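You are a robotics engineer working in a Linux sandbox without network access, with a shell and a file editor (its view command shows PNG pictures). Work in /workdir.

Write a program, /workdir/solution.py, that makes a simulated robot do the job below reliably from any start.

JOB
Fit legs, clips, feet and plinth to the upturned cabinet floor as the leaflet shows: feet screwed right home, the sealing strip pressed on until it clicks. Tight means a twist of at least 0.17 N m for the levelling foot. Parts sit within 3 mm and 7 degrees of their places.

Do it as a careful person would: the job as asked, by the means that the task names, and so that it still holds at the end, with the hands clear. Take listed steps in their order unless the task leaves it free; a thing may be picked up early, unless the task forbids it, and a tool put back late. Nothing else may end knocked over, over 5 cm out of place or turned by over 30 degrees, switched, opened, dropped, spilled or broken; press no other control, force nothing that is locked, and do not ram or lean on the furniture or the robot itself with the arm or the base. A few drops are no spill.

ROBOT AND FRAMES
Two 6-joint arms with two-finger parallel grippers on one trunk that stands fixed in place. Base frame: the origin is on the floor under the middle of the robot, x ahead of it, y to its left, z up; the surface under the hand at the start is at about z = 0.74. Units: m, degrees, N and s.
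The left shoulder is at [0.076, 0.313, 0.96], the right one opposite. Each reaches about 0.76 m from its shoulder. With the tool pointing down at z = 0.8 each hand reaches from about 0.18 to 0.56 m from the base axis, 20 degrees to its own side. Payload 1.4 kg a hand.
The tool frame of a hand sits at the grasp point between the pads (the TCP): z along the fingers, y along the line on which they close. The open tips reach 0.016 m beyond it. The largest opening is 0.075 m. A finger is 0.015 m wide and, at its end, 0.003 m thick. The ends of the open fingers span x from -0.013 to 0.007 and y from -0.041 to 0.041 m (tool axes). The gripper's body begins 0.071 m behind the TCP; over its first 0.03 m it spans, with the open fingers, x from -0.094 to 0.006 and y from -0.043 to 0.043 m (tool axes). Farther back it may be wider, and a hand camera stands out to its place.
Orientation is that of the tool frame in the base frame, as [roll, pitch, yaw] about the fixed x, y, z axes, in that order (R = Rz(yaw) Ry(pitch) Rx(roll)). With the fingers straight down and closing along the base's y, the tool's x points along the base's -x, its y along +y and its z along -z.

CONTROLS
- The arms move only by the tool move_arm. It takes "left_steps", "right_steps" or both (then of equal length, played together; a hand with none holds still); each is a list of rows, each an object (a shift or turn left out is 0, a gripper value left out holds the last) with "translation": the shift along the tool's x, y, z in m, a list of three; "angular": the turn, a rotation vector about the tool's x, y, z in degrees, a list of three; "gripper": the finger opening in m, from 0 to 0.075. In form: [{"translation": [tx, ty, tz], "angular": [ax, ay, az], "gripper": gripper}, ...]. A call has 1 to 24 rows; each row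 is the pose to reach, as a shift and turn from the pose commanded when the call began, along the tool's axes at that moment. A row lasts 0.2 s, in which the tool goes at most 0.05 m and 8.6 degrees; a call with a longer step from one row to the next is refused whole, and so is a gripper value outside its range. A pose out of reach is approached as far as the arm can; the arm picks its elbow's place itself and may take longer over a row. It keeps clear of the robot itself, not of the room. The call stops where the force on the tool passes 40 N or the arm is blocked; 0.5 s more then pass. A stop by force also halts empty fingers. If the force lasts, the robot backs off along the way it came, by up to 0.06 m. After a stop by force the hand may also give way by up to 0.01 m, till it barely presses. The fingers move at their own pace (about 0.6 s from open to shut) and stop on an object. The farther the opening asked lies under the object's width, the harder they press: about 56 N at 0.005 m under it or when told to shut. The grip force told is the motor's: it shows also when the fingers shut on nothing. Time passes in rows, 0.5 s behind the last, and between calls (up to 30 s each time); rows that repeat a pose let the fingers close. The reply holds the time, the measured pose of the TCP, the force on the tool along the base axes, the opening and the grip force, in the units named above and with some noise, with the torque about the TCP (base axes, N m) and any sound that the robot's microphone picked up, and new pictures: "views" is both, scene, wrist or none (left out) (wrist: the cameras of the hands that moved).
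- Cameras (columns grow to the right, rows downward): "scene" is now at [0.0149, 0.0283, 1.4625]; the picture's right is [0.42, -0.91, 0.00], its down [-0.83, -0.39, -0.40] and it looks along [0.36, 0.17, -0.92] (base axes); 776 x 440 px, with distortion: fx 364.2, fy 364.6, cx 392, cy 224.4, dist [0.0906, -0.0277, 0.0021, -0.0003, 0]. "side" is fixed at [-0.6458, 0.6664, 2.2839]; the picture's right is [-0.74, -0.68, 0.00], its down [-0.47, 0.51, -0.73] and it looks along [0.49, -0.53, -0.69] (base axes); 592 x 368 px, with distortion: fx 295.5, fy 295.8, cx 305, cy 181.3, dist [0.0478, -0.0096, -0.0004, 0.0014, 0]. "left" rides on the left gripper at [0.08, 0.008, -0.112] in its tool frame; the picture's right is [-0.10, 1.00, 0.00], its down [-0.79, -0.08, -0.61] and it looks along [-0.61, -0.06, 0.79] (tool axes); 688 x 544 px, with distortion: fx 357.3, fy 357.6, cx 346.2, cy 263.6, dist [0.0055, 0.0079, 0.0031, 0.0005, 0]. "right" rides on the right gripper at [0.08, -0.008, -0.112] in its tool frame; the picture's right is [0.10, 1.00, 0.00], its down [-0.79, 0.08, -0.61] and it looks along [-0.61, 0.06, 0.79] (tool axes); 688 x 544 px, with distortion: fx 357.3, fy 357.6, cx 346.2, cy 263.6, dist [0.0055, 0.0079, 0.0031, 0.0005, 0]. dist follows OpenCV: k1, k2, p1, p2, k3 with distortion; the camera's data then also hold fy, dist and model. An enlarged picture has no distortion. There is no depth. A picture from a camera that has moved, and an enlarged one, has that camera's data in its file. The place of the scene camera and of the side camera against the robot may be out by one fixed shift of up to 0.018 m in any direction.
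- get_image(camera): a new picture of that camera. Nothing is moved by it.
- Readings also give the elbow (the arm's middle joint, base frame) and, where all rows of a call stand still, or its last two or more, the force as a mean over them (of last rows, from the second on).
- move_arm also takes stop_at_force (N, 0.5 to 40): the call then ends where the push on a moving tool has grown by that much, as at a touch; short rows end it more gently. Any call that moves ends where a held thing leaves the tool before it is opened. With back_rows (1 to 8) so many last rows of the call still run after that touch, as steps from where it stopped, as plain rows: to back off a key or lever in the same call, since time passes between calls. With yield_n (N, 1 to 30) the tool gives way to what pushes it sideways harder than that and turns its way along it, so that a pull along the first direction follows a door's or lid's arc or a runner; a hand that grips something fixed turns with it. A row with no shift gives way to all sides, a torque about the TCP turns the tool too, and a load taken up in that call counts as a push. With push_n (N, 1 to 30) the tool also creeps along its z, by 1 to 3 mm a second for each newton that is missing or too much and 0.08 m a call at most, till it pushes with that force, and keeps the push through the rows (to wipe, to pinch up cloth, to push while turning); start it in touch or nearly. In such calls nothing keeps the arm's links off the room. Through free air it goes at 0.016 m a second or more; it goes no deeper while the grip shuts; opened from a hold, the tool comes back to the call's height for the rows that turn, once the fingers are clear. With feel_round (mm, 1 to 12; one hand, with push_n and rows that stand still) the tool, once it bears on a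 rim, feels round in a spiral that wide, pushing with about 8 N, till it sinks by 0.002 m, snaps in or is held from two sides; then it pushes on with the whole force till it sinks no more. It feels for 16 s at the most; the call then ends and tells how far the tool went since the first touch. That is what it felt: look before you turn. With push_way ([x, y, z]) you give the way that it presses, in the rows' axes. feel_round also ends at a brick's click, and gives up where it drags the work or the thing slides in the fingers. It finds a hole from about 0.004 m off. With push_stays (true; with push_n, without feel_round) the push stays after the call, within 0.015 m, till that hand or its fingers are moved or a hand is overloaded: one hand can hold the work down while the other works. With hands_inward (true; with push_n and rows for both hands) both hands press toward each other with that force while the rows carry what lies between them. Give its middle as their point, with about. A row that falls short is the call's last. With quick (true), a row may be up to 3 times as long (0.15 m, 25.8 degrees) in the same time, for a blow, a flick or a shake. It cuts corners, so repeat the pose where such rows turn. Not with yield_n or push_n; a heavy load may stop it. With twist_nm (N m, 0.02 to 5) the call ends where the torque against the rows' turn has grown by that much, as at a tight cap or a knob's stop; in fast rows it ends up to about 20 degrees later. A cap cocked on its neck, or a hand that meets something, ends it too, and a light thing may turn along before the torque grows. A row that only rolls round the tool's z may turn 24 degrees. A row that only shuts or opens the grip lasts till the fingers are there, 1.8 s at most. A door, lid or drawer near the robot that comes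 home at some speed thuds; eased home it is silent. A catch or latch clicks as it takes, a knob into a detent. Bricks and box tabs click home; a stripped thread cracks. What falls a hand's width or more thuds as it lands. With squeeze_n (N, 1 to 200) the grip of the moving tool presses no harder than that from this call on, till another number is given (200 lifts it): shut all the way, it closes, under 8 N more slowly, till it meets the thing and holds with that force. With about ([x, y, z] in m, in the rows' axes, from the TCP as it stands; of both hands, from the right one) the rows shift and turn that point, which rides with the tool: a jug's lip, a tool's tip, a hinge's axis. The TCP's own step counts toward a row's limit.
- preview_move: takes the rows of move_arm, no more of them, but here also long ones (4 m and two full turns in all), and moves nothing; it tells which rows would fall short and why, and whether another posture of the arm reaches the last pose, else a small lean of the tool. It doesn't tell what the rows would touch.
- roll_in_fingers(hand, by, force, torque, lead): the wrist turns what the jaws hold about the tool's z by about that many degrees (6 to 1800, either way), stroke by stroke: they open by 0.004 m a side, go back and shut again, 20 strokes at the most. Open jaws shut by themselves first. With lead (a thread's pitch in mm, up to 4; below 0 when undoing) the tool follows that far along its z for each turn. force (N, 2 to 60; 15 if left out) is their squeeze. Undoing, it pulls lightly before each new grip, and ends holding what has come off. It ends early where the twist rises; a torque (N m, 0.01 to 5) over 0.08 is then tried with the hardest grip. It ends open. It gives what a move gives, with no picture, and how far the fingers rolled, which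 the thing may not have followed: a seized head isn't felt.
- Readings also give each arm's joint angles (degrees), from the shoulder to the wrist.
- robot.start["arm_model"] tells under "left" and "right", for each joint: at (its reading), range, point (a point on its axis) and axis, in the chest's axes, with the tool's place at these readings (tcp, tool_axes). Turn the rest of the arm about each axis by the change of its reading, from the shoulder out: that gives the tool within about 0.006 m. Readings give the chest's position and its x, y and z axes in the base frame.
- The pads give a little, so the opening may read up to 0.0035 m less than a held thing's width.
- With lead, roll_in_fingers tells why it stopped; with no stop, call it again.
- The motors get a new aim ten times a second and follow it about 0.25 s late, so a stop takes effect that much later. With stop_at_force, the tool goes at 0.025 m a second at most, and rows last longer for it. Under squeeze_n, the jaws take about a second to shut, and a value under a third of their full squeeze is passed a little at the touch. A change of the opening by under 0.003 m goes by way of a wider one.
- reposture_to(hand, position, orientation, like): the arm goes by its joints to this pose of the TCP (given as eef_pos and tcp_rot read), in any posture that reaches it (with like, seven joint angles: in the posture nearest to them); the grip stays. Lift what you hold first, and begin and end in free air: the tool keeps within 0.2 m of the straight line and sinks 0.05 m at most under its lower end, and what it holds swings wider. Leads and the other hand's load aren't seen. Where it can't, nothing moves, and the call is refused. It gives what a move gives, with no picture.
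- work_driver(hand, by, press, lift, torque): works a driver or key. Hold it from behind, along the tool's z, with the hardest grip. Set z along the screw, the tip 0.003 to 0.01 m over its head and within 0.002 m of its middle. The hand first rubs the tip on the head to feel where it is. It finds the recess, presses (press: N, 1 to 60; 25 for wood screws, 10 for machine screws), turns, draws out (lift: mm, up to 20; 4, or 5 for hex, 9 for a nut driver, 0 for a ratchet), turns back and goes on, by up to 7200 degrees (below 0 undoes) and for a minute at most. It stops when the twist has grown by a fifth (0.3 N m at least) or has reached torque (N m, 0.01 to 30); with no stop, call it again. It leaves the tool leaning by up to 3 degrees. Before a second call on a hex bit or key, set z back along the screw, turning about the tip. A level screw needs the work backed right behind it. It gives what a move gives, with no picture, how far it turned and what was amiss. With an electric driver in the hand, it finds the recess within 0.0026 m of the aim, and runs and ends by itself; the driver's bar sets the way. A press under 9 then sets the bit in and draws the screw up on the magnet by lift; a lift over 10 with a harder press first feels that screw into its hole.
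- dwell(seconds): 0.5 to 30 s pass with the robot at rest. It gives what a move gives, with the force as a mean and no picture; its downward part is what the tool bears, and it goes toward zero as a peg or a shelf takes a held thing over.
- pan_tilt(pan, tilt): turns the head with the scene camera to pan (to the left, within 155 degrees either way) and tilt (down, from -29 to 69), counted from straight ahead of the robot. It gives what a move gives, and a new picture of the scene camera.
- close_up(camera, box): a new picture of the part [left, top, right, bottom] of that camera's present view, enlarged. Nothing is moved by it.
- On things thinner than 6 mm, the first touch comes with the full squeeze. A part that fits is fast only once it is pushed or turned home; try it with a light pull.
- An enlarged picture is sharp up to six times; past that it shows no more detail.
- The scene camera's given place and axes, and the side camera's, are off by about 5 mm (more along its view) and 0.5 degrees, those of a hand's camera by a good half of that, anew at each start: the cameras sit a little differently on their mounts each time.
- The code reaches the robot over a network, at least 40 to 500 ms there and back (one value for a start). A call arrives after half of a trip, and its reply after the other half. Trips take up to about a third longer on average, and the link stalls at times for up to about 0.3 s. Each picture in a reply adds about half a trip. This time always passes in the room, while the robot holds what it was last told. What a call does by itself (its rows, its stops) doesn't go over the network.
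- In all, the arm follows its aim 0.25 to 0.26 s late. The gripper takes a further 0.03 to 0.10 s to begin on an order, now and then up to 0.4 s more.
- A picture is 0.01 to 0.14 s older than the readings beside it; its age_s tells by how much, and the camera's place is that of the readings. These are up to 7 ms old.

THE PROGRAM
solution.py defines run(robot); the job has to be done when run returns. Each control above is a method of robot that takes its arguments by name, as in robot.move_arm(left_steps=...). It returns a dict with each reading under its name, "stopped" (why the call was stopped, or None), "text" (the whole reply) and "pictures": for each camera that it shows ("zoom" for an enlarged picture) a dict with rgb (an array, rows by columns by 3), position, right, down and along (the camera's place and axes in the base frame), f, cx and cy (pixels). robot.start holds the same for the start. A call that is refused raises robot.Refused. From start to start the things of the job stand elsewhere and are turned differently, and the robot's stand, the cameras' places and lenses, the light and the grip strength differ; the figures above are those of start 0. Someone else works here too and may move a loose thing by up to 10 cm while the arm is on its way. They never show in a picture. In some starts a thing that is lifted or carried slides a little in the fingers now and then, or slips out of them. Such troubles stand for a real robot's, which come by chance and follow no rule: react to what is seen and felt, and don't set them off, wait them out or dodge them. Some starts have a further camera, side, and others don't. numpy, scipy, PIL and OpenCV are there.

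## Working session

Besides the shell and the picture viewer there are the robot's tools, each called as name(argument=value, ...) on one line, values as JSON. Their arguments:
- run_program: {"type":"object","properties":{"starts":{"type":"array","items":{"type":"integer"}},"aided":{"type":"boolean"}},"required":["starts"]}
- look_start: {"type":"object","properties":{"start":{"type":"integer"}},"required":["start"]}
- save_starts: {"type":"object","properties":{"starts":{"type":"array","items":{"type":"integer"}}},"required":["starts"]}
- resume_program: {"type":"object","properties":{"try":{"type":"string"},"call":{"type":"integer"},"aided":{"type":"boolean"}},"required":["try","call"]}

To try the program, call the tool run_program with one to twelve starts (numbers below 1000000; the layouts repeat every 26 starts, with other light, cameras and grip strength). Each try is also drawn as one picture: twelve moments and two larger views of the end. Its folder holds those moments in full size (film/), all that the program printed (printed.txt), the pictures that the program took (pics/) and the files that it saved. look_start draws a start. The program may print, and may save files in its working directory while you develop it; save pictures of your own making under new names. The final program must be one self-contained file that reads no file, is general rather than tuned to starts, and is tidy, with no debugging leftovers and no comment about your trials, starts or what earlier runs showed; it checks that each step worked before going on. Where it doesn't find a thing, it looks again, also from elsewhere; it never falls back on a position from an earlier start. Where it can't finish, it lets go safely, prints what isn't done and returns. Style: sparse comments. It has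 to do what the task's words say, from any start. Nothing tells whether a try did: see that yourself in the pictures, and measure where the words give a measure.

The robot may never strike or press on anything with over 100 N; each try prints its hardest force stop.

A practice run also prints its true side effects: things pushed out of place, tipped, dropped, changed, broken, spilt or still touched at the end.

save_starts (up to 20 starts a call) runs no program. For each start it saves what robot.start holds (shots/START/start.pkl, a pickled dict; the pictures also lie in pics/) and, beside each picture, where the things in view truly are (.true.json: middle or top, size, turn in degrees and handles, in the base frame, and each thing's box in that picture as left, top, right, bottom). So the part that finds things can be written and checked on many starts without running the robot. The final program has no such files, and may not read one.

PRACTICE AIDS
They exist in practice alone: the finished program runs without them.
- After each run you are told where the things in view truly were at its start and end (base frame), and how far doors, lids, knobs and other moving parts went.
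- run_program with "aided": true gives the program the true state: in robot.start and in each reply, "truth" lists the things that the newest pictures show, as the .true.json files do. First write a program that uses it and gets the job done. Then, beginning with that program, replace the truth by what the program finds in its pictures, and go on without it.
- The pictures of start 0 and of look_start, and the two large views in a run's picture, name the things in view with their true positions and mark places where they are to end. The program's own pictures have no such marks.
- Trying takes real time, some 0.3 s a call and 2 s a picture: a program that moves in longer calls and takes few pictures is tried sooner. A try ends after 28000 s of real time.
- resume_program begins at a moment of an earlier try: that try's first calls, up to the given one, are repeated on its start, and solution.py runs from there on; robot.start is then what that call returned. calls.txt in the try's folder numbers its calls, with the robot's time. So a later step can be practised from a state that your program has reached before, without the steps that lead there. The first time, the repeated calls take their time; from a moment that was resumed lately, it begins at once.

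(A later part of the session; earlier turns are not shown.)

```bash
cd /workdir; cat src/job.py
```

```text
# ---------------------------------------------------------------- choosing what to do

STANDS = {LEG: [I3, I3] + [ry(94) @ rz(turn) for turn in range(0, 360, 90)], CLIP: [I3, ry(180)], FOOT: [I3], PLINTH: [I3],
          STRIP: [I3, rx(90), rx(-90)]}
EASY, SCOOP_OPEN = 18, 0.06
MEETINGS = np.array([(0.36, -0.05, 1.0), (0.36, 0.08, 1.0), (0.43, 0.0, 1.02), (0.4, 0.05, 0.95)])


def on_brackets(part):
    return part.shape is PLINTH and part.pose[2, 1] < -0.8


class Planner:
    """Weighs the ways to take a part up and bring it to a slot: straight, by setting it down, or from hand to hand."""

    def __init__(self, world):
        self.world, self.shunned = world, []

    def costs(self, arm, poses, widths, terrain, rise=0.05, openings=None):
        """The costs of any array of tool poses; those like a pose that gave trouble are dearer."""
        flat = poses.reshape(-1, 4, 4)
        widths = np.broadcast_to(widths, poses.shape[:-2]).ravel()
        costs = pose_costs(arm, flat, widths, widths + PLAY_ROOM if openings is None else np.ravel(openings), terrain, rise)
        costs += 8 * np.maximum((root(arm.hand)[1] - flat[:, 1, 3]) * -SIDE[arm.hand], 0)
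        for T in (T for other, T in self.shunned if other is arm):
            apart = np.linalg.norm((flat - T)[:, :3] / [0.5, 0.5, 0.5, 0.04], axis=(1, 2))
            costs += 6 * np.exp(-apart ** 2)
        return costs.reshape(poses.shape[:-2])

    def fitting(self, arm, slot, poses, widths, terrain):
        askew = (poses[..., 0, 3] / 0.03) ** 2 * (slot.shape is PLINTH)
        return askew + self.costs(arm, slot.pose @ poses, widths, terrain, max(slot.way_in[0, 2], 50) * MM)

    def finishes(self, shape, slots, terrain):
        """For each arm and usual grasp, the cost of fitting a part that is held so."""
        grasps, finishes = usual_grasps(shape), {}
        for arm in self.world.arms.values():
            costs = [self.fitting(arm, slot, grasps.poses, grasps.widths, terrain)[alike(shape)] for slot in slots]
            finishes[arm] = grasps.costs + (np.min(costs, (0, 1)) if slots else np.inf)
        return finishes

    def rests(self, shape, terrain, finishes):
        """Poses in which a part can be set down on a free, flat spot, and what it costs to go on from there."""
        count, grasps, middle = 150000 if shape.radius > 0.1 else 3000, usual_grasps(shape), self.world.floor.pose[1, 3]
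        poses = np.tile(np.eye(4), (count, 1, 1))
        poses[:, :3, :3] = Rotation.from_rotvec(DICE.uniform(0, 360, (count, 1)) * UP, True).as_matrix() @ DICE.choice(STANDS[shape], count)
        poses[:, :2, 3] = DICE.uniform((0.2, middle - 0.45), (0.62, middle + 0.45), (count, 2))
        for points in (surface(shape, 0.1), surface(shape)):
            spots = carried(poses, points)
            top = terrain.height(spots, 6).max(1)
            poses[:, 2, 3] += top - spots[..., 2].min(1)
            on_table = (spots[..., :2] > self.world.extent[0] + 0.03).all((1, 2))
            poses = poses[on_table & (top - terrain.height(spots).min(1) < MM) & (top < TABLE_Z + 0.02)]
        poses = poses[fewest(DICE.random(len(poses)) / np.exp(-abs(poses[:, 1, 3] - middle) / 0.15), 250)]
        onward = np.full(len(poses), 60.0)
        for arm, finish in finishes.items():
            some = fewest(finish + DICE.random(len(finish)) * 3, 70)
            again = self.costs(arm, poses[:, None] @ grasps.poses[some], grasps.widths[some], terrain)
            onward = np.minimum(onward, (again + finish[some]).min(1, initial=np.inf))
        for part in self.world.loose():
            onward += 5 * np.exp(-(np.linalg.norm(poses[:, :3, 3] - part.middle, axis=-1) / 0.07) ** 2)
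        return poses, onward + 4

    def meeting(self, shape, giver, grasp, width, terrain, finishes):
        """The cost of handing a part over, its pose for that, and the grasp of the hand that takes it."""
        taker, grasps = giver.partner, usual_grasps(shape)
        finish = np.minimum(finishes[taker], finishes[giver] + 20)
        hand = Solids([Frame(grasp, None, HAND)] + [Frame(grasp @ at(0, side * (width + more) / 2 / MM), None, finger.shape)
                                                   for side, finger in zip((-1, 1), giver.fingers) for more in (0, 0.02)])
        some = fewest(finish, 500)
        points = carried(grasps.poses[some], hand_points(grasps.widths[some], grasps.widths[some] + 0.02))
        clear = np.min([hand.distance((points - back * grasps.poses[some, None, :3, 2]).reshape(-1, 3), 0.04)
                        .reshape(points.shape[:2]).min(1) for back in (0, 0.03)], 0)
        costs = np.where(clear > 0.004, finish[some] + 0.05 / np.maximum(clear, MM), np.inf)
        best = fewest(costs + DICE.random(len(costs)), 50)
        some, costs = some[best], costs[best]
        poses = np.tile(np.eye(4), (2500, 1, 1))
        poses[:, :3, :3] = Rotation.random(len(poses), random_state=DICE).as_matrix()
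        poses[:, :3, 3] = DICE.choice(MEETINGS, len(poses)) - poses[:, :3, :3] @ shape.middle

        def strain(arm, tools):
            room = np.minimum(arm.roughly(tools)[1], arm.roughly(tools @ at(z=-60))[1])
            return np.where(room > 6, 25 / np.maximum(room, 6), np.inf)

        given = strain(giver, poses @ grasp)
        poses, given = poses[fewest(given, 600)], given[fewest(given, 600)]
        costs = given[:, None] + strain(taker, poses[:, None] @ grasps.poses[some]) + costs
        for i, j in zip(*np.unravel_index(fewest(costs.ravel(), 400), costs.shape)):
            tools = poses[i] @ np.array([grasp, grasps.poses[some[j]], grasps.poses[some[j]] @ at(z=-55)])
            given, *taking = carried(tools, hand_points(OPEN, OPEN))
            held, (ours, *theirs) = apply(poses[i], surface(shape)), map(Arm.bones, (giver, taker, taker), tools)
            apart = min(cdist(ours, np.vstack(theirs)).min() - 0.06, cdist(ours, np.vstack([held, *taking])).min(),
                        cdist(np.vstack(theirs), np.vstack([held, given])).min())
            if apart > 0.08 and terrain.room(np.vstack([held, given, *taking]), 0.024) > 0:
                return costs[i, j] + 6, poses[i], grasps[some[j]]
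        return np.inf, None, None

    def taking(self, arm, part, grasps, terrain, near=None):
        """What it costs to get the fingers round a part; for the arm that is near, turning the hand counts too."""
        tools = part.pose @ grasps.starts
        costs = self.costs(arm, tools, grasps.widths, terrain, openings=grasps.openings)
        if arm is near:
            costs += np.linalg.norm(tools[:, :3, :3] - arm.pose[:3, :3], axis=(1, 2)).clip(0, 0.7) * 6 - 4
        return costs

    def odd_takes(self, part, terrain, near):
        """For each arm the best odd grasps, with the cost of taking them. More are drawn while they are few."""
        takes = {arm: usual_grasps(part.shape)[:0] for arm in self.world.arms.values()}
        for seed in range(12):
            odd = odd_grasps(part, terrain, seed)
            for arm in takes:
                some = odd.dearer(self.taking(arm, part, odd, terrain, near)).best(1500)
                play = some.play(part.shape)
                takes[arm] += some[play > 0].dearer(3 * (0.003 / play[play > 0]) ** 2)
            if sum(len(some.costs) for some in takes.values()) > 400:
                break
        return [(arm, some.best(200)) for arm, some in takes.items()]

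    def pick(self, part, slots, near=None, straight=False):
        """The cost, the arm and the grasp of the best way to take a part up."""
        shape, terrain, options = part.shape, self.world.terrain(part), [(np.inf, None, None)]
        finishes, usual, takes = self.finishes(shape, slots, terrain), usual_grasps(shape), []

        def consider(arm, grasps, onward):
            options.extend(((grasps.costs + onward)[i], arm, grasps[i]) for i in fewest(grasps.costs + onward, 1))

        for arm in finishes:
            takes.append((arm, usual.dearer(self.taking(arm, part, usual, terrain, near))))
            consider(*takes[-1], finishes[arm] - usual.costs)
        if min(option[0] for option in options) > EASY and not straight:
            rests, onward = self.rests(shape, terrain, finishes)
            for arm, grasps in self.odd_takes(part, terrain, near):
                takes.append((arm, grasps))
                for slot in slots:
                    poses = np.array(SAME[shape][::1 + 2 * (shape is FOOT)])[:, None] @ grasps.poses
                    consider(arm, grasps, self.fitting(arm, slot, poses, grasps.widths, terrain).min(0))
            for arm, grasps in takes:
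                grasps = grasps.best(40, 2)
                puts = self.costs(arm, rests[:, None] @ grasps.poses, grasps.widths, terrain) + onward[:, None]
                consider(arm, grasps, puts.min(0, initial=np.inf))
                grasps = grasps[:12:2]
                consider(arm, grasps, [self.meeting(shape, arm, *way, terrain, finishes)[0] for way in zip(grasps.poses, grasps.widths)])
        return min(options, key=lambda option: option[0])

    def scoop(self, part):
        """For a plinth that lies on its brackets: the arm, its way to get one fingertip under an edge, and the grasp."""
        terrain, points, options = self.world.terrain(part), hand_points(SCOOP_OPEN, SCOOP_OPEN), [(np.inf, None, None, None)]
        for arm, edge, x, dip, flip in itertools.product(self.world.arms.values(), (0, 100), range(-60, 61, 5),
                                                         range(27, 43, 3), (0, 180)):
            way, corner = unit((50 - edge) * part.pose[:3, 2] * [1, 1, 0]), apply(part.pose, np.array([x, 0, edge]) * MM)
            R, low = np.stack([np.cross(UP, way), UP, way], 1) @ rx(dip), terrain.height(corner + 0.012 * way) + 0.0046
            under = np.clip(corner[2] - low, 0.005, 0.01) / math.tan(math.radians(dip))
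            T = pose(R, [*(corner + under * way)[:2], low]) @ pose(None, [0, SCOOP_OPEN / 2, 0] - TIP) @ pose(rz(flip))
            before = shifted(T, -0.005 * way)
            path = np.array([shifted(before @ at(z=-30), 0.04 * UP), before @ at(z=-30), before, shifted(T, 0.002 * way - MM * UP)])
            room = arm.roughly(np.array([*path, shifted(T, 0.07 * UP)]))[1].min()
            if room > 3 and (free := terrain.room(carried(np.array([*path[1:3], T]), points), NEED).min()) >= 0:
                inside = under / math.cos(math.radians(dip)) / MM - TIP[2] / MM
                grasps = [at(x, -8, abs(edge - 20)) @ pose(ry(1.8 * edge) @ rz(turn)) @ at(z=inside - 20) for turn in (0, 180)]
                grasp = min(grasps, key=lambda grasp: gap(part.pose @ grasp, T)[1])
                options.append((dip / 4 + (x / 35) ** 2 + 12 / room + 0.008 / (free + MM), arm, path, grasp))
        return min(options, key=lambda option: option[0])[1:]

    def nudge(self, part):
        """The arm that can push a lying plinth away from the board, its pose beside the edge, and the push."""
        world, terrain = self.world, self.world.terrain(part)
        near, far = sorted(apply(part.pose, np.array([(0, -8, 0), (0, -8, 100)]) * MM),
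                           key=lambda edge: abs(edge[1] - world.floor.pose[1, 3]))
        way, across = unit((far - near) * [1, 1, 0]), apply(part.pose, part.shape.corners)[:, 1]
        space = world.extent[1, 1] - across.max() if way[1] > 0 else across.min() - world.extent[0, 1]
        push = (0.014 + min(space + 0.012, 0.04)) * way
        tools = np.array([pose(rz(heading(way) + turn) @ rx(lean) @ ry(180 - tilt), near - 0.014 * way) @ pose(None, -TIP)
                          for turn, lean, tilt in itertools.product((-90, 90), range(-40, 41, 10), range(-45, 46, 15))])
        costs = {arm: self.costs(arm, np.array([tools, pose(None, push) @ tools]), 0.0, terrain).sum(0)
                 for arm in world.arms.values()}
        arm = min(costs, key=lambda arm: costs[arm].min())
        if space < 0 or not np.isfinite(costs[arm].min()):
            raise Trouble('no finger fits under the plinth')
        return arm, tools[costs[arm].argmin()], push

    def stroke(self, foot):
        """The arm that can turn a foot farthest in one stroke, its grasp at the start, and the stroke's angle."""
        terrain, options = self.world.terrain(foot), []
        for arm, tilt in itertools.product(self.world.arms.values(), range(-60, 61, 10)):
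            grasps = np.array([at(z=24) @ pose(rz(-turn) @ ry(180 - tilt)) @ at(z=-3) for turn in range(0, 360, 6)])
            tools = pose(None, foot.pose[:3, 3]) @ grasps
            good = np.tile((self.costs(arm, tools, 0.055, terrain, 0.04) < 11) & (arm.roughly(tools)[1] > 7), 2)
            for first, grasp in enumerate(grasps):
                span = 6 * (np.append(good[first:first + 40], False).argmin() - 1)
                options.append((span * (1 - abs(tilt) / 200), arm, grasp, span))
        _, arm, grasp, span = max(options, key=lambda option: option[0])
        if span < 30:
            raise Trouble('no hand can turn the foot')
        return arm, grasp, span


# ---------------------------------------------------------------- the job

THREAD, PITCH, FREE_TURN, TIGHT = 9.0, 3.0, 1000, 0.45
STAGES = {LEG: (20.5, 8, -3), CLIP: (77, 64, 50, 38, 27, 13, -3), FOOT: (9.5, -3), PLINTH: (31.5, 19, 8, -4), STRIP: (14.5, -2)}
PECKS = np.array([(0, 0, 0), (0, 1, 0), (0, -1, 0), (1, 0, 1), (-1, 0, -1), (0, 0.4, -1), (0, -0.4, 1)])
PECK_SIZE = {LEG: (3, 3, 3), CLIP: (2, 2, 4), FOOT: (3, 3, 0), PLINTH: (2, 1.3, 0.6), STRIP: (0, 1.2, 0.5)}


class Slot:
    """A part's place on the floor. It is lowered there through the stages (mm); a foot or strip is then made fast."""

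    def __init__(self, world, shape, seat):
        self.world, self.shape, self.seat, self.stages = world, shape, seat, STAGES[shape]
        # The plinth's brackets have to come in under the feet.
        self.step, aside = (2, -12) if shape is PLINTH else (3, 0)
        top = self.stages[0] + 3 * self.step
        self.way_in = np.array([(0, 2 * aside, self.stages[0] + 18), (0, aside, top + 1), (0, 0, top)])
        self.fill(None)

    def fill(self, part):
        self.part, self.done = part, part is not None and self.shape not in (FOOT, STRIP)
        self.turned, self.free_turn, self.clicked = 0.0, 0, False
        if part is not None:
            part.put(self.pose, self.world.floor)

    @property
    def pose(self):
        return self.world.floor.pose @ self.seat @ at(z=THREAD * (self.shape is FOOT))

    def holds(self, part):
        offset = apply(inv(self.pose), part.middle) / MM - part.shape.middle / MM
        low, high = {FOOT: (-THREAD - 3, 3), STRIP: (-3, 9)}.get(self.shape, (-3, 3))
        return (np.linalg.norm(offset[:2]) < 3 and low < offset[2] < high
                and turn_between(self.shape, part.pose, self.pose) < 7 + 3 * (self.shape is FOOT))


class Job:
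    def __init__(self, robot):
        self.world = World(robot)
        self.planner = Planner(self.world)
        self.slots, self.attempt = [], None
< truncated lines 240-358 >
... 1e3), arm.grip_force, arm.force)  #D
        if not 0.012 < arm.width < 0.032:
            raise Trouble('the fingers did not shut on the plinth as they should')
        arm.hold(part, grasp)
        arm.exit = [shifted(T, 0.075 * UP)]
        arm.withdraw(views='wrist')
        world.check_load(arm)

    def nudge(self, part, studies):
        arm, T, _ = self.planner.nudge(part)
        self.world.park(arm.partner)
        self.world.travel(arm, shifted(T, 0.045 * UP), 0.0, views='wrist')
        self.world.examine(arm, part, studies)
        pusher, T, push = self.planner.nudge(part)
        if pusher is arm and arm.is_near(shifted(T, 0.045 * UP)):
            arm.exit = [shifted(T, 0.045 * UP)]
            arm.steer([shifted(T, rise * MM * UP) for rise in (33, 26, 19, 12)], TIP)
            arm.line(T, 0.004, rest=0)
            arm.line(shifted(T, push), 0.004)
            part.local = shifted(part.local, push - 0.011 * unit(push))
            arm.exit = [shifted(T, 0.6 * push + 0.045 * UP), shifted(T, 0.6 * push)]
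            arm.withdraw()

    def deliver(self, arm, slots):
        world, planner, part = self.world, self.planner, arm.load
        terrain, shape = world.terrain(), part.shape
        world.park(arm.partner)
        slots = [slot for slot in slots if slot.shape is shape and slot.part is None]
        same, options = np.array(SAME[shape]), []
        for slot in slots * (arm.mishaps < 2):
            costs = planner.fitting(arm, slot, same @ arm.grasp, arm.width + 0.002, terrain)
            options.append((costs.min(), self.insert, slot, same[costs.argmin()]))
        if min([option[0] for option in options], default=np.inf) > 16:
            finishes = planner.finishes(shape, slots, terrain)
            rests, onward = planner.rests(shape, terrain, finishes)
            costs = planner.costs(arm, rests @ arm.grasp, arm.width + 0.002, terrain) + onward
            costs += (4 + 10 * arm.mishaps) * np.linalg.norm(rests[:, :3, 3] - part.pose[:3, 3], axis=1)
            if len(rests):
                options.append((costs.min(), self.set_down, rests[costs.argmin()]))
            if slots and arm.mishaps < 2:
                cost, *meeting = planner.meeting(shape, arm, arm.grasp, arm.width, terrain, finishes)
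                options.append((cost, self.hand_over, *meeting))
        cost, action, *how = min(options, key=lambda option: option[0], default=(np.inf, None))
        LOG('DELIVER', NAME[shape], arm.hand, [(o[1].__name__, round(float(o[0]), 1)) for o in options])  #D
        if not np.isfinite(cost):
            raise Trouble(f'no place for the {NAME[shape]}')
        action(arm, *how)

    def release(self, arm):
        """Lets the part go where it is, and lifts the hand."""
        part, arm.load, T = arm.load, None, arm.pose
        part.put(part.pose)
        arm.exit, arm.trim = [shifted(T, 0.055 * way_out(T))], np.zeros(6)
        arm.follow([T])
        arm.grip(arm.width + PLAY_ROOM + 0.003)
        arm.withdraw(views='wrist')

    def set_down(self, arm, rest):
        part, self.attempt = arm.load, (arm, rest @ arm.grasp)
        self.world.travel(arm, shifted(rest, 0.045 * UP) @ inv(part.local), views='wrist')
        try:
            self.world.check_load(arm)
        except Trouble:
            arm.exit = [arm.pose]
            with contextlib.suppress(Stopped):
                arm.line(shifted(rest, -0.01 * UP) @ inv(part.local), 0.003, stop_at_force=7)
        else:
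            arm.exit = [arm.pose]
            arm.line(shifted(rest, 0.008 * UP) @ inv(part.local))
            arm.line(shifted(rest, -0.002 * UP) @ inv(part.local), 0.003)
        self.release(arm)

    def hand_over(self, giver, meeting, grasp):
        world, part, taker = self.world, giver.load, giver.partner
        world.travel(giver, meeting @ inv(part.local), views='wrist')
        world.check_load(giver, part.shape is PLINTH)
        if turn_between(part.shape, part.pose, meeting) > 25 or giver.mishaps > 1:
            return
        world.travel(taker, part.pose @ grasp.poses @ at(z=-55), OPEN, views='wrist')
        taker.exit, view, held = [taker.pose], world.look(taker), part.local
        part.expect(round_middle(part, 1.5, 4))
        share, _ = world.refit([view], part, 2 * part.spread)
        seen, part.local = part.pose, held
        T = (seen if share > 0.35 else part.pose) @ grasp.poses
        taker.line(T @ at(z=-35), grip=grasp.widths + 0.02, rest=0)
        taker.steer([T @ at(z=-30), T @ at(z=-25)], TIP)
        taker.line(T, 0.007)
        LOG('reach', tw(T, taker.pose), taker.force)  #D
        self.shut(taker, part, grasp)
        giver.load, giver.exit, taker.exit = None, [giver.pose @ at(z=-60)], []
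        giver.grip(giver.width + 0.02)
        giver.withdraw()
        world.park(giver)
        world.check_load(taker)

    def insert(self, arm, slot, same):
        """Brings the part over its slot, looks twice, lowers it and lets go, and looks again."""
        world, part = self.world, arm.load
        self.attempt = arm, slot.pose @ same @ arm.grasp

        def tool(x, y, rise, turn=0.0):
            return slot.pose @ at(x, y, rise) @ pose(rz(turn)) @ same @ inv(part.local)

        hovers = [tool(*slot.way_in[0])]
        if part.shape is LEG:
            around = np.array([tool(*slot.way_in[0] + rz(turn) @ [55, 0, 0]) for turn in range(0, 360, 45)])
            hovers += list(around[self.planner.costs(arm, around, arm.width, world.terrain(), 0.02) < 12])
        world.travel(arm, max(hovers, key=lambda T: world.clearness(arm, part, T)), views='wrist')
        world.check_load(arm, part.shape is PLINTH)
        if gap(part.pose @ inv(same), slot.pose)[1] > 12 or arm.mishaps > 1:
            return
        arm.exit = [tool(*spot) for spot in slot.way_in]
        for T in arm.exit[:-1]:
            arm.line(T, 0.008, rest=0)
        arm.line(arm.exit[-1], 0.005, views='wrist')
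        if part.shape is LEG:
            world.look(arm)
        else:
            world.check_load(arm)
        arm.heard = ''
        self.lower(arm, slot, tool, apply(part.local @ inv(same), np.zeros(3)))
        clicked = 'snap' in arm.heard
        self.release(arm)
        views = world.views_of(arm, part)
        part.put(slot.pose @ same)
        part.expect(spreads(1.5, (0.8, 0.8, 5)) if part.shape is not LEG else spreads(1, (0.5, 0.5, 1.5)))
        share, _ = world.refit(views, part, spreads(2, (2, 2, 6)))
        if share < 0.45 or not slot.holds(part):
            raise Trouble(f'the {NAME[part.shape]} is not in its place')
        slot.fill(part)
        slot.clicked, slot.free_turn = clicked, FREE_TURN
        LOG('FITTED', NAME[part.shape], TRUTH(part))  #D

    def lower(self, arm, slot, tool, point):
        """Lowers the part stage by stage; where it stands on a rim, it tries again a little to the side."""
        shape, aim = slot.shape, np.zeros(3)
        for stage, (clear, rise) in enumerate(zip(slot.stages, slot.stages[1:])):
            for x, y, turn in aim + PECKS * PECK_SIZE[shape]:
                for _ in range(2 * (stage == 0 or (aim != (x, y, turn)).any())):
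                    miss = arm.steer([tool(x, y, clear + steps * slot.step, turn) for steps in (3, 2, 1, 0)], point)
                    LOG('  entry', miss * 1e3, 'F', arm.force)  #D
                    free = arm.force[2]
                    if np.linalg.norm(miss[:2]) < 1.3 * MM:
                        break
                arm.line(tool(x, y, rise, turn), 0.003)
                place = apply(inv(slot.pose) @ arm.pose, point) / MM
                LOG('  stage', rise, np.array([x, y, turn]), place, 'F', arm.force, 'M', arm.moment, HEARD(arm))  #D
                if rise < 0:
                    sunk = place[2] < (3 if shape is FOOT else 5)
                else:
                    sunk = place[2] < rise + 5 and (arm.force[2] < free + 9 or shape is PLINTH)
                if sunk:
                    aim = np.array([x, y, turn])
                    break
            else:
                raise Trouble(f'the {NAME[shape]} does not go in')
        if abs(place[1]) > 3.5 and shape in (PLINTH, STRIP):
            raise Trouble(f'the {NAME[shape]} went down beside its place')

    def screw(self, slot):
        """Turns a foot in strokes, the last bit in small steps, until the twist shows that it is tight."""
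        world, foot, wary, tight = self.world, slot.part, False, False
        arm, grasp, span = self.planner.stroke(foot)
        LOG('SCREW', arm.hand, span, 'tilt %.0f' % angle(grasp[:3, 2], -UP))  #D

        def tool(turn, press=1.2):
            return pose(rz(-turn), foot.pose[:3, 3] - (press + PITCH * turn / 360) * MM * UP) @ grasp

        self.attempt = arm, tool(0)
        world.park(arm.partner)
        world.travel(arm, tool(0, -35), 0.066, views='wrist')
        world.look(arm)
        while not tight:
            arm.exit = [tool(0, -40)]
            arm.line(tool(0, 0), 0.008, views='wrist')
            world.look(arm)
            arm.settle(tool(0, 0), within=MM)
            arm.grip(0.0)
            if not 0.043 < arm.width < 0.052:
                raise Trouble('the fingers did not shut on the foot as they should')
            start, brisk = arm.pose, 0 if wary else int(np.clip(slot.free_turn - slot.turned, 0, span))
            try:
                arm.follow([tool(turn) for turn in range(0, brisk + 1, 6)], **({'twist_nm': 0.22} if brisk else {}))
                for turn in range(brisk + 3, span + 1, 3):
                    arm.follow([tool(turn)])
                    if tight := arm.moment[2] > TIGHT:
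                        break
                wary = False
            except Stopped:
                wary = True
            turn = (20 - heading((arm.pose @ inv(start))[:3, 0])) % 360 - 20
            slot.turned += turn
            LOG('  stroke %.0f total %.0f' % (turn, slot.turned), 'w %.1f' % (arm.width * 1e3), 'F', arm.force, 'M', arm.moment, arm.reply['stopped'], HEARD(arm))  #D
            foot.local = slot.seat @ at(z=max(THREAD - PITCH * slot.turned / 360, 0))
            arm.exit = [shifted(arm.pose, 0.04 * UP)]
            arm.grip(0.066)
            if arm.adrift:
                arm.anchor()
            if slot.turned > 2 * FREE_TURN and not tight:
                slot.turned = slot.free_turn = 0
                raise Trouble('the foot does not go down its thread')
            world.floor.spread = world.floor.spread + level(*((2, 4) if wary or tight else (0.3, 0.7)))
            if not tight:
                arm.follow([tool(back, -PITCH * back / 360) for back in np.arange(max(turn, 0), -1, -6)], rest=0)
        arm.withdraw(views='wrist')
        view, foot.local = world.look(arm), slot.seat
        foot.expect(spreads(1, (0.5, 0.5, 4)))
        share, _ = world.refit([view], foot, spreads(1, (1, 1, 4)))
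        if share < 0.45 or foot.local[2, 3] - slot.seat[2, 3] > 0.0025:
            raise Trouble('the foot is not right home')
        foot.local, slot.done = slot.seat, True
        LOG('TIGHT', TRUTH(foot))  #D

    def click(self, slot):
        """Presses the strip on with shut fingers, in the middle and toward its ends."""
        world, terrain, heights = self.world, self.world.terrain(), []
        for x in (0, -90, 90):
            tools = np.array([slot.pose @ at(x, 0, 14) @ pose(rz(turn) @ ry(180 - tilt)) @ pose(None, -TIP)
                              for turn in range(0, 360, 15) for tilt in (0, -15, 15, -30, 30)])
            costs = {arm: self.planner.costs(arm, pose(None, 0.012 * UP) @ tools, 0.0, terrain) + 20 * (1 + tools[:, 2, 2])
                     for arm in world.arms.values()}
            arm = min(costs, key=lambda arm: costs[arm].min())
            T = tools[costs[arm].argmin()]
            self.attempt, arm.heard = (arm, T), ''
            world.park(arm.partner)
            world.travel(arm, shifted(T, 0.03 * UP), 0.0, views='wrist')
            world.look(arm)
            arm.exit = [shifted(T, 0.03 * UP)]
            arm.steer([shifted(T, rise * MM * UP) for rise in (18, 13, 8)], TIP)
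            arm.line(T, 0.003)
            for force in (10, 18, 26, 32):
                arm.press(T, -force * UP, TIP)
                LOG('  press', x, force, tw(T, arm.pose), 'F', arm.force, HEARD(arm))  #D
                slot.clicked |= 'snap' in arm.heard
                if slot.clicked and force > 15:
                    break
            heights.append((apply(arm.pose, TIP) - apply(T, TIP))[2])
            arm.line(T)
            arm.withdraw()
        slot.done = slot.clicked or max(heights) < 0.5 * MM
        if not slot.done:
            raise Trouble('the sealing strip does not click')

    def recover(self):
        """Brings the hands back into free air after a trouble."""
        self.planner.shunned += [self.attempt] * (self.attempt is not None)
        self.attempt = None
        for arm in self.world.arms.values():
            part, arm.load = arm.load, None
            arm.grip(0.0 if part else arm.width + (PLAY_ROOM + 0.003) * (arm.grip_force > 3))
            if part and arm.width > 0.006:
                arm.load, arm.mishaps = part, arm.mishaps + 1
            elif part:
                self.world.parts.remove(part)
            if arm.adrift and not arm.exit:
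                arm.exit = [shifted(arm.pose, 0.02 * UP)]
            arm.withdraw()

    def stand_back(self):
        """Sets down whatever a hand still holds, and takes the hands away."""
        for arm in 3 * list(self.world.arms.values()):
            try:
                if arm.load is not None or arm.exit or arm.adrift:
                    self.recover()
                if arm.load is not None:
                    self.deliver(arm, [])
                self.world.park(arm)
            except (Trouble, self.world.robot.Refused) as trouble:
                print('Trouble:', trouble)

    def run(self):
        troubles, unsure, shaken = 0, self.world.floor is None, False
        for _ in range(150):
            try:
                if shaken:
                    self.recover()
                    shaken = False
                if unsure or all(slot.done for slot in self.slots):
                    self.take_stock()
                    unsure = False
                if all(slot.done for slot in self.slots):
                    break
                CHECKPOINT(self)  #D
                self.attempt = None
                self.advance()
            except (Trouble, self.world.robot.Refused) as trouble:
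                print('Trouble:', trouble)
                ONTROUBLE(self)  #D
                troubles, unsure, shaken = troubles + 1, True, True
                if troubles > PATIENCE:
                    break
        self.stand_back()
        left = [NAME[slot.shape] for slot in self.slots if not slot.done]
        print('Not done: ' + ', '.join(left) if left else 'All parts are fitted.')


PATIENCE = 25


def run(robot):
    Job(robot).run()
```

```bash
cd /workdir; sed -n 236,362p src/job.py
```

```text
    def __init__(self, robot):
        self.world = World(robot)
        self.planner = Planner(self.world)
        self.slots, self.attempt = [], None
        for shape, seats in ((LEG, [at(x, y, LEG_SEAT) for x, y in SOCKETS]),
                             (CLIP, [at(x, y, LEG_SEAT + CLIP_SEAT) for x, y in SOCKETS[:2]]),
                             (FOOT, [at(x, y, LEG_SEAT + FOOT_SEAT) for x, y in SOCKETS]),
                             (PLINTH, [PLINTH_SEAT]), (STRIP, [PLINTH_SEAT @ STRIP_SEAT])):
            self.slots += [Slot(self.world, shape, seat) for seat in seats]

    def take_stock(self):
        self.world.survey()
        for slot in self.slots:
            if slot.part not in self.world.parts:
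                slot.fill(next((part for part in self.world.loose(slot.shape) if slot.holds(part)), None))

    def advance(self):
        """Does the next step in the leaflet's order."""
        shape = next(slot.shape for slot in self.slots if not slot.done)
        slots = [slot for slot in self.slots if slot.shape is shape and not slot.done]
        laden = [arm for arm in self.world.arms.values() if arm.load is not None]
        started = [slot for slot in slots if slot.part is not None]
        if laden:
            self.deliver(laden[0], slots)
        elif started:
            (self.screw if shape is FOOT else self.click)(started[0])
        elif self.world.loose(shape):
            for arm in self.world.arms.values():
                arm.mishaps = 0
            self.fetch(self.world.loose(shape), slots)
        else:
            raise Trouble(f'no {NAME[shape]} is to be seen')

    def fetch(self, parts, slots):
        """Takes up the handiest of these parts, or else a part that is in its way."""
        world, planner, shape = self.world, self.planner, parts[0].shape
        for straight in (True, False):
            (cost, arm, _), part = min(((planner.pick(part, slots, straight=straight), part) for part in parts),
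                                       key=lambda plan: plan[0][0])
            if cost <= EASY or on_brackets(part):
                break
        if not np.isfinite(cost):
            arm = min(world.arms.values(), key=lambda arm: np.linalg.norm(part.middle - root(arm.hand)))
        LOG('FETCH', NAME[shape], part.middle, arm.hand, 'cost %.1f' % cost, TRUTH(part))  #D
        studies, near = world.visit(arm, part), None
        if on_brackets(part):
            return self.scoop(part, studies)

        def above():
            return shifted(part.pose @ grasp.starts, 0.05 * way_out(part.pose @ grasp.starts))

        for _ in range(6):
            cost, arm, grasp = planner.pick(part, slots, near)
            if not np.isfinite(cost):
                neighbours = world.neighbours(part, 0.08)
                if not slots or not neighbours:
                    raise Trouble(f'no way to take up the {NAME[shape]}')
                return self.fetch([neighbours[DICE.integers(len(neighbours))]], [])
            self.attempt, ease = (arm, part.pose @ grasp.starts), planner.taking(arm, part, grasp, world.terrain(part))
            LOG('plan', arm.hand, 'cost %.1f' % cost, 'grasp', grasp.poses[:3, 3] * 1e3, 'w %.0f/%.0f' % (grasp.widths * 1e3, grasp.openings * 1e3), 'tilt in part %.0f world %.0f' % (angle(grasp.poses[:3, 2], -UP), angle(above()[:3, 2], -UP)), 'take %.1f' % ease)  #D
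            if near is not arm or not arm.is_near(above()):
                world.park(arm.partner)
                world.travel(arm, above(), OPEN, views='wrist')
                world.examine(arm, part, studies)
            if arm.is_near(above()) and planner.taking(arm, part, grasp, world.terrain(part)) < ease + 4:
                return self.take(arm, part, grasp)
            near = arm
        raise Trouble(f'the {NAME[shape]} does not hold still')

    def take(self, arm, part, grasp):
        T = part.pose @ grasp.starts
        above, *steps = (shifted(T, rise * MM * way_out(T)) for rise in (50, 33, 28, 23))
        arm.line(above, grip=grasp.openings, rest=0)
        arm.exit = [above]
        arm.steer(steps, TIP)
        free = arm.force
        arm.line(T, 0.006)
        if np.linalg.norm(arm.force - free) < 4:
            arm.settle(T, TIP, within=0.0015)
        LOG('at', tw(T, arm.pose), arm.force)  #D
        if np.linalg.norm(arm.pose[:3, 3] - T[:3, 3]) > 0.006:
            raise Trouble(f'the fingers did not get round the {NAME[part.shape]}')
        self.shut(arm, part, grasp)
        spots = apply(part.pose, surface(part.shape))
        buried = (self.world.terrain().height(spots, 2) - spots[:, 2]).max()
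        arm.exit = [shifted(arm.pose, np.clip(buried + 0.015, 0.045, 0.1) * UP)]
        for slot in self.slots:
            if slot.shape is part.shape is PLINTH and gap(part.pose, slot.pose)[0] < 0.04:
                arm.exit = [pose(part.pose[:3, :3], apply(slot.pose, spot * MM)) @ grasp.poses for spot in slot.way_in]
        arm.withdraw(views='wrist')
        self.world.check_load(arm)

    def shut(self, arm, part, grasp):
        arm.grip(0.0)
        LOG('shut %.1f of %.1f' % (arm.width * 1e3, grasp.widths * 1e3), arm.grip_force, arm.force)  #D
        low, high = (0.018, grasp.openings - MM) if part.shape is LEG else (grasp.widths - 0.005, grasp.widths + 0.004)
        if not low < arm.width < high:
            raise Trouble(f'the fingers did not shut on the {NAME[part.shape]} as they should')
        arm.hold(part, grasp.poses)

    def scoop(self, part, studies):
        world, near = self.world, None
        for _ in range(5):
            arm, path, grasp = self.planner.scoop(part)
            if arm is None:
                return self.nudge(part, studies)
            if arm is near and arm.is_near(path[0]):
                break
            world.park(arm.partner)
            world.travel(arm, path[0], SCOOP_OPEN, views='wrist')
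            world.examine(arm, part, studies)
            near = arm
        else:
            raise Trouble('the plinth does not hold still')
        above, start, before, T = path
        arm.exit = [above, start]
        arm.line(start, rest=0)
        arm.steer([blend(start, before, share) for share in (0.1, 0.25, 0.4, 0.55)], TIP)
        arm.line(before, 0.003, rest=0)
        arm.line(T, 0.003)
        LOG('under', tw(T, arm.pose), arm.force)  #D
        arm.grip(0.0)
        LOG('shut %.1f' % (arm.width * 1e3), arm.grip_force, arm.force)  #D
        if not 0.012 < arm.width < 0.032:
            raise Trouble('the fingers did not shut on the plinth as they should')
        arm.hold(part, grasp)
        arm.exit = [shifted(T, 0.075 * UP)]
```

```bash
cd /workdir; cat src/world.py
```

```text
# ---------------------------------------------------------------- the table and the things on it

PARK = {'left': pose(rz(75) @ ry(180), (0.12, 0.58, 1.0)), 'right': pose(rz(-10) @ ry(180), (0.27, -0.34, 1.0))}
LADEN_PARK = {'left': pose(rz(20) @ ry(180), (0.32, 0.54, 1.02)), 'right': pose(rz(-10) @ ry(180), (0.36, -0.34, 1.02))}


class World:
    """What is known of the table and the things on it, and the looking that keeps it true."""

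    def __init__(self, robot):
        self.robot = robot
        self.arms = {hand: Arm(robot, hand) for hand in SIDE}
        self.arms['left'].partner, self.arms['right'].partner = self.arms['right'], self.arms['left']
        self.slab, self.table, self.walls = (Frame(np.eye(4), None, SLAB) for _ in range(3))
        self.extent = np.zeros((0, 2))
        self.spread_table(np.array([[0.1, -0.6], [1.1, 0.95]]))
        self.floor = self.head = self.whole = None
        self.anchors, self.fixtures, self.parts, self.studies = [], [], [], []

    @property
    def bodies(self):
        return [self.table, self.slab] + self.anchors + self.fixtures + self.parts

    def without(self, *bodies):
        return [body for body in self.bodies if body not in bodies]

    def loose(self, shape=None):
        return [part for part in self.parts if part.parent is None and shape in (None, part.shape)]

    def neighbours(self, part, within):
        spots = apply(part.pose, surface(part.shape))
        return [other for other in self.loose() if other is not part and Solids([other]).distance(spots, 1.0).min() < within]

    def missing(self, shape):
        return COUNT[shape] - sum(part.shape is shape for part in self.parts)

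    def terrain(self, *without, mover=None, extra=()):
        """The obstacles; for an arm that is about to move, the other arm is one of them."""
        standing = self.without(self.table, self.slab, *without, *(arm.load for arm in self.arms.values()))
        overhead = [self.slab, self.walls]
        if mover is not None:
            other = mover.partner
            overhead += other.bodies + [other.load] * (other.load is not None)
        return Terrain([*standing, *extra], overhead)

    def spread_table(self, corners):
        (x0, y0), (x1, y1) = corners / MM
        top = TABLE_Z / MM
        self.table.shape = block_shape(TABLE, ((x0 + 5, x1 - 5), (y0 + 5, y1 - 5), (top - 30, top)))
        self.walls.shape = block_shape(UNKNOWN, ((-200, 900), (y1 + 32, y1 + 300), (0, 1600)),
                                       ((-200, 900), (y0 - 300, y0 - 110), (0, 1600)))

    def measure_table(self, study):
        blue = (study.odds[TABLE] > study.odds[:ROBOT].max(0) + 2).astype(np.uint8)
        row, column = np.nonzero(cv2.morphologyEx(blue, cv2.MORPH_OPEN, np.ones((5, 5))))
        spots, eye = study.view.ground(2 * np.column_stack([column, row]), TABLE_Z)[:, :2], study.view.frame.pose[:3, 3]
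        sharp = np.linalg.norm(spots - eye[:2], axis=1) < 1.6 * (eye[2] - TABLE_Z)
        if sharp.sum() > 500:
            spots = np.concatenate([self.extent, np.percentile(spots[sharp], (0.05, 99.95), 0)])
            self.extent = np.array([spots.min(0), spots.max(0)])
            self.spread_table(self.extent)

    def travel(self, arm, T, grip=None, extra=(), **options):
        if arm.adrift:
            arm.anchor()
        terrain = self.terrain(mover=arm, extra=extra)
        path, depth = find_path(arm, arm.solve(T), terrain, arm.load, max(arm.width, grip or 0))
        LOG('travel', arm.hand, T[:3, 3], len(path), 'cut %.1f' % (depth * 1e3))  #D
        if depth > 0.012:
            raise Trouble(f'no clear way for the {arm.hand} arm')
        arm.trim[:] = 0
        aims = arm.aims(path)
        arm.send(aims + aims[-1:] * 2, grip, 1.0 if arm.load is None else 0.65, **options)

    def park(self, arm):
        T, grip = (PARK[arm.hand], OPEN) if arm.load is None else (LADEN_PARK[arm.hand], None)
        if gap(arm.pose, T)[0] > 0.06:
            self.travel(arm, T, grip)

    def still(self, view):
        """The view, and the arms in it, fixed as they stand now."""
        view.frame = Frame(view.frame.pose)
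        view.hiders = [Frame(body.pose, None, body.shape) for arm in self.arms.values() for body in arm.bodies]
        view.hiders.append(Frame(self.slab.pose, None, SLAB_SHADE))
        return view

    def look(self, arm, again=True):
        """Takes a picture with a hand's camera, and corrects the arm and the floor's place by it."""
        if arm.picture is None:
            arm.send([arm.sent], views='wrist')
        arm.expect_camera()
        view, camera, arm.picture = View(arm.picture, arm.camera), arm.camera, None
        view.hiders = [body for each in self.arms.values() for body in each.bodies]
        free = [camera] + self.anchors
        for anchor in self.anchors:
            anchor.expect(anchor.spread + level(0.03, 0.1))
        expected = [(frame.local, frame.spread) for frame in free]
        for width in (1, 2.5, 4):
            spread = (3 * camera.spread + spreads(0.5, 2)) * width
            search(view, trace([view], self.anchors, self.bodies), camera, spread, int(400 * width))
            traced = fit([view], self.anchors, self.bodies, free, (5, 3, 2), 400)
            (share, count), (floor_share, floor_count) = support(traced), support(traced, self.floor)
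            LOG('look', arm.hand, 'sup %.2f %d floor %.2f %d' % (share, count, floor_share, floor_count), 'cam', tw(camera.prior, camera.local), 'floor', tw(self.floor.prior, self.floor.local)[2:5])  #D
            astray = floor_count > 50 and floor_share < 0.55
            if count >= 40 and share > 0.55 and not astray:
                arm.learn()
                break
            for frame, (local, spread) in zip(free, expected):
                frame.local, frame.spread = local, spread
        else:
            if again and count >= 40:
                return self.look(arm, False)
            if astray:
                SHOT(view, traced, 'astray')  #D
                raise Trouble('the cabinet floor is not where it was')
        self.slab.local = blend(*(each.base for each in self.arms.values()), 0.5)
        view.traced = traced  #D
        return self.still(view)

    def find_floor(self, whole):
        turns = range(0, 360, 5) if self.floor is None else heading(self.floor.pose[:3, 0]) + np.arange(-45, 46, 3)
        return match_plan(plan_view(whole, TABLE_Z + 0.016), FLOOR, turns, TONES * EMPHASIS, cv2.TM_CCOEFF_NORMED)

    def find_boards(self, whole):
        tone = plan_view(whole, TABLE_Z + 0.012) / EMPHASIS
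        x, y = ((self.floor.pose[:2, 3] - PLAN_CORNER) / PLAN_CELL).astype(int)
        around = tone[max(x - 40, 0):x + 60, max(y - 130, 0):y + 130].reshape(-1, 3)
        odds = likelihoods(tone - np.median(around[around[:, 1] < np.percentile(around[:, 1], 35)], 0) + TONES[TABLE])
        wood = np.subtract(*np.clip(odds[[WOOD, TABLE]] - odds.max(0) + 1.5, 0, 1)).astype(np.float32)
        paint = np.where(np.arange(len(TONES)) == WOOD, 1, -1)
        for side in (1, -1):
            shape, half = board_shape(side), wood * ((np.arange(PLAN_SIZE[1]) - y) * side > 0)
            yield Frame(match_plan(half, shape, range(-130, -49, 3), paint, cv2.TM_CCORR), None, shape)

    def enlarged(self, whole):
        """A sharp view of the work area from the head."""
        corners = list(itertools.product((-0.25, 0.3), (-0.6, 0.62), (0, 0.06)))
        pixels = whole.project(self.floor.pose[:3, 3] + corners)[0]
        low, high = np.maximum(pixels.min(0), 0), np.minimum(pixels.max(0), whole.size - 1)
        size = whole.size * max((high - low) / 1.9 / whole.size)
        tiles = []
        for corner in itertools.product((0, 1), (0, 1)):
            first = np.clip(low + np.array(corner) * (high - low - size), 0, whole.size - size - 1)
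            box = [int(edge) for edge in (*first, *(first + size))]
            tiles.append(self.robot.close_up(camera='scene', box=box)['pictures']['zoom'])
        return mosaic(whole, tiles, self.head)

    def overview(self):
        """Looks from the head, finds the floor and the boards, and returns the picture's study."""
        first = self.head is None
        if first:
            picture = self.robot.pan_tilt(pan=15, tilt=62)['pictures']['scene']
            self.head = Frame(camera_pose(picture))
            self.head.expect(spreads(0.5, 12))
        else:
            picture = self.robot.get_image(camera='scene')['pictures']['scene']
            self.head.expect(self.head.spread + spreads(0.02, 0.2))
        whole = self.whole = View(picture, self.head)
        if first:
            self.floor = Frame(self.find_floor(whole), None, FLOOR)
            self.anchors = [self.floor, *self.find_boards(whole)]
        view = self.still(self.enlarged(whole))
        view.frame, known = self.head, [(frame, frame.local) for frame in [self.head] + self.anchors]
        for attempt in range(3):
            for anchor in self.anchors:
                anchor.expect(level(3, 8))
                search(view, trace([view], [anchor], self.bodies), anchor, anchor.spread)
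                anchor.expect()
            traced = fit([view], self.anchors, self.bodies, [self.head] + self.anchors, (12, 6, 3, 2), 400)
            LOG('overview', ['%.2f %d' % support(traced, a) for a in self.anchors], self.floor.pose[:3, 3], heading(self.floor.pose[:3, 0]))  #D
            if support(traced, self.floor)[0] > 0.65:
                return Study(self.still(view), self.bodies)
            self.floor.local = self.find_floor(whole)
        for frame, local in known:
            frame.local = local
        if first:
            self.floor = self.head = None
        raise Trouble('the cabinet floor was not found')

    def search_parts(self, shapes):
        for shape in shapes:
            for study in self.studies:
                study.explain(self.bodies)
            if self.missing(shape):
                self.parts += detect(shape, self.missing(shape), self.studies, self.bodies, self.terrain())

    def scan(self, arm, points, worth):
        """Looks at the worthiest of these points with a hand's camera, from high enough for all that may stand there."""
        cover = [Frame(np.eye(4), None, block_shape(UNKNOWN, ((0, 1100), (-600, 1000), (740, 858))))]
        for _, T in viewpoints(arm, points, worth, 0.36, self.terrain(mover=arm, extra=cover), Solids(self.bodies))[:1]:
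            self.travel(arm, T, OPEN, cover if arm.pose[2, 3] > 0.88 else [], views='wrist')
            self.studies.append(Study(self.look(arm), self.bodies))
            self.measure_table(self.studies[-1])

    def survey(self):
        """Finds where everything is: from the head, and with the hands' cameras as long as parts are missing."""
        for arm in self.arms.values():
            self.park(arm)
        first, self.studies = not self.parts, []
        self.studies = [study := self.overview()]
        if first:
            self.measure_table(study)
            self.fixtures = []
            study.explain(self.bodies)
            self.fixtures = [Frame(sheet.pose, None, LEAFLET_STAND)
                             for sheet in detect(LEAFLET, 1, [study], self.bodies, self.terrain())]
        self.parts = [part for part in self.parts if part.parent not in (None, self.floor) or self.is_there(part, study)]
        self.search_parts([PLINTH] if first else COUNT)
        x, y = np.meshgrid(np.arange(-0.24, 0.27, 0.03), np.arange(-0.54, 0.6, 0.03))
        offsets = np.column_stack([x.ravel(), y.ravel(), np.full(x.size, 0.03)])
        points = self.floor.pose[:3, 3] + offsets
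        in_front = self.terrain().height(points) < TABLE_Z + 0.13
        for attempt in range(3):
            if not first and not any(map(self.missing, COUNT)):
                break
            for arm in (self.arms['right'], self.arms['left']):
                if arm.load is None:
                    if first:
                        self.scan(arm, points, (abs(offsets) < 0.15).all(1) * 1.0)
                    for _ in range(2):
                        worth = 0.25 ** sum(study.shows(points) for study in self.studies)
                        self.scan(arm, points, worth * in_front * (offsets[:, 1] * SIDE[arm.hand] < 0.05))
                    self.park(arm)
            if first:
                self.parts, first = [], False
            self.search_parts(COUNT)
        self.studies = []
        REPORT(self)  #D

    def is_there(self, part, study):
        """False where a picture should show a part and does not."""
        study.explain(self.without(part))
        evidence, area = study.judge(part)
        LOG('there', NAME[part.shape], part.middle, '%.2f %.0f' % (evidence / (area + 1e-9), area * 1e6)) if evidence < 0.3 * area else 0  #D
        return area < 0.015 * part.shape.radius or evidence > 0

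    def close_up(self, part):
        """A sharp view of a part and the floor from the head, set by the floor."""
        corners = [apply(body.pose, body.shape.corners) for body in (part, self.floor)]
        pixels, size = self.whole.project(np.concatenate(corners))[0], self.whole.size
        box = np.clip([pixels.min(0) - 6, pixels.max(0) + 6], 0, size - 1).astype(int).ravel().tolist()
        view = self.still(View(self.robot.close_up(camera='scene', box=box)['pictures']['zoom'], self.head))
        view.frame.expect(spreads(0.15, 2))
        traced = fit([view], [self.floor], self.bodies, [view.frame], (8, 4, 2), 400)
        share, slack = support(traced)[0], 60 * (part.middle[2] - 0.9)
        if slack > 0:
            search(view, trace([view], [part], self.bodies), view.frame, spreads(0.01, slack))
        LOG('close up', '%.2f %d' % support(traced), tw(view.frame.prior, view.frame.local))  #D
        view.traced = traced  #D
        return [view] if share > 0.6 else []

    def views_of(self, arm, part):
        return [self.look(arm)] + (self.close_up(part) if part.shape.radius > 0.1 else [])

    def refit(self, views, part, spread):
        """Fits a part to fresh views, starting within a spread of where it is. Returns how well that went."""
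        search(views[0], trace(views[:1], [part], self.bodies), part, spread)
        traced = fit(views, [part], self.bodies, [part], (6, 4, 2.5, 2))
        share, count = support(traced, within=1.6)
        if count < 12:
            share = 0.45 + edge_score(traced) / (sum(len(edges.trust) for edges in traced) + 1)
        LOG('refit', NAME[part.shape], '%.2f %d score %.0f' % (share, count, edge_score(traced)), tw(part.prior, part.local), 'sd', np.sqrt(np.diag(part.spread)) * [57, 57, 57, 1e3, 1e3, 1e3])  #D
        for view in views: SHOT(view, traced, 'refit')  #D
        return share, edge_score(traced)

    def clearness(self, arm, part, T):
        """How many clear edge points of a part the hand's camera would see with the tool at T."""
        arm.camera.local, arm.lens.hiders = T @ inv(arm.tool.local), [arm.tool, *arm.fingers, Frame(self.slab.pose, None, SLAB_SHADE)]
        count = support(trace([arm.lens], [part], self.bodies))[1]
        arm.place_hand()
        return count

    def check_load(self, arm, doubtful=False):
        """Measures how the part lies in the hand."""
        part = arm.load
        views, results, middle = self.views_of(arm, part), [], apply(inv(arm.grasp), part.shape.middle)
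        starts = [(arm.grasp, part.local, 2), (arm.grasp, part.local, 12)]
        others = [other.pose for other in lookalikes(part)]
        others += [shifted(part.pose, -slide * way_out(arm.pose)) for slide in (0.012, 0.024, 0.036)]
        starts += [(inv(T) @ arm.pose, inv(arm.pose) @ T, 4) for T in others]
        for grasp, local, width in starts:
            arm.hold(part, grasp)
            part.local = local
            share, score = self.refit(views, part, part.spread * width)
            results.append((score - (4 + 0.1 * abs(score)) * bool(results), share, grasp, part.local))
            if results[0][1] > 0.75 and not doubtful:
                break
        _, share, grasp, local = max(results, key=lambda result: result[0])
        if share < 0.45:
            grasp, local = starts[0][:2]
        distance, turn = gap(grasp, inv(local))
        if np.linalg.norm(apply(local, part.shape.middle) - middle) > 0.016:
            arm.mishaps += 2
        arm.hold(part, grasp if distance < 0.006 and turn < 10 else inv(local))
        part.local = local
        if share < 0.45:
            raise Trouble(f'the {NAME[part.shape]} is not seen in the hand')

    def examine(self, arm, part, studies):
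        """Finds a loose part again in a new close picture, together with the earlier ones if it has not moved."""
        shape, bodies, terrain = part.shape, self.without(part), self.terrain(part)
        study = Study(self.look(arm), bodies)
        if study.judge(part)[1] < 0.008 * shape.radius:
            LOG('examine: hidden')  #D
            return 0.0
        guesses = [Frame(part.pose, None, shape)]
        if shape.radius < 0.1 or not studies:
            guesses += study.guesses(shape, study.view.project(part.middle)[0], terrain)
        studies.append(study)
        found, quality = best_guess(guesses, study, studies, bodies, terrain)
        evidence, area = study.judge(found)
        LOG('examine', NAME[shape], 'q %.2f ev %.2f' % (quality, evidence / (area + 1e-9)), 'moved', (found.middle - part.middle) * 1e3, '%.0f deg' % turn_between(shape, found.pose, part.pose), TRUTH(found))  #D
        traced = fit([study.view], [found], bodies + [found], [Frame(np.eye(4))], (2,))
        share, count = support(traced, within=1.8)
        SHOT(study.view, traced, 'examine')  #D
        if (quality < 0.9 or evidence < 0.1 * area) and (share < 0.8 or count < 50):
            del studies[:-1]
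            found = next(iter(detect(shape, 1, studies, bodies, terrain)), None)
            if found is None:
                self.parts.remove(part)
                raise Trouble(f'the {NAME[shape]} is not where it was')
        part.local = min((found.local @ same for same in SAME[shape]), key=lambda T: gap(T, part.local)[1])
        return quality

    def visit(self, arm, part):
        """Looks at a loose part from one side or several, until its pose is sure. Returns the pictures' studies."""
        studies, solids = [], Solids(self.without(part, self.slab) + [Frame(self.slab.pose, None, SLAB_SHADE)])
        self.park(arm.partner)
        for attempt in range(3):
            points = apply(part.pose, surface(part.shape))
            options = viewpoints(arm, points, np.ones(len(points)), 0.15 + part.shape.radius, self.terrain(mover=arm), solids)
            if options:
                _, T = max(options[:20], key=lambda option: option[0] * self.clearness(arm, part, option[1]))
                self.travel(arm, T, OPEN, views='wrist')
                quality = self.examine(arm, part, studies)
                if quality > 1.5 and (len(studies) > 1 or part.pose[2, 2] > 0.995):
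                    break
        return studies
```

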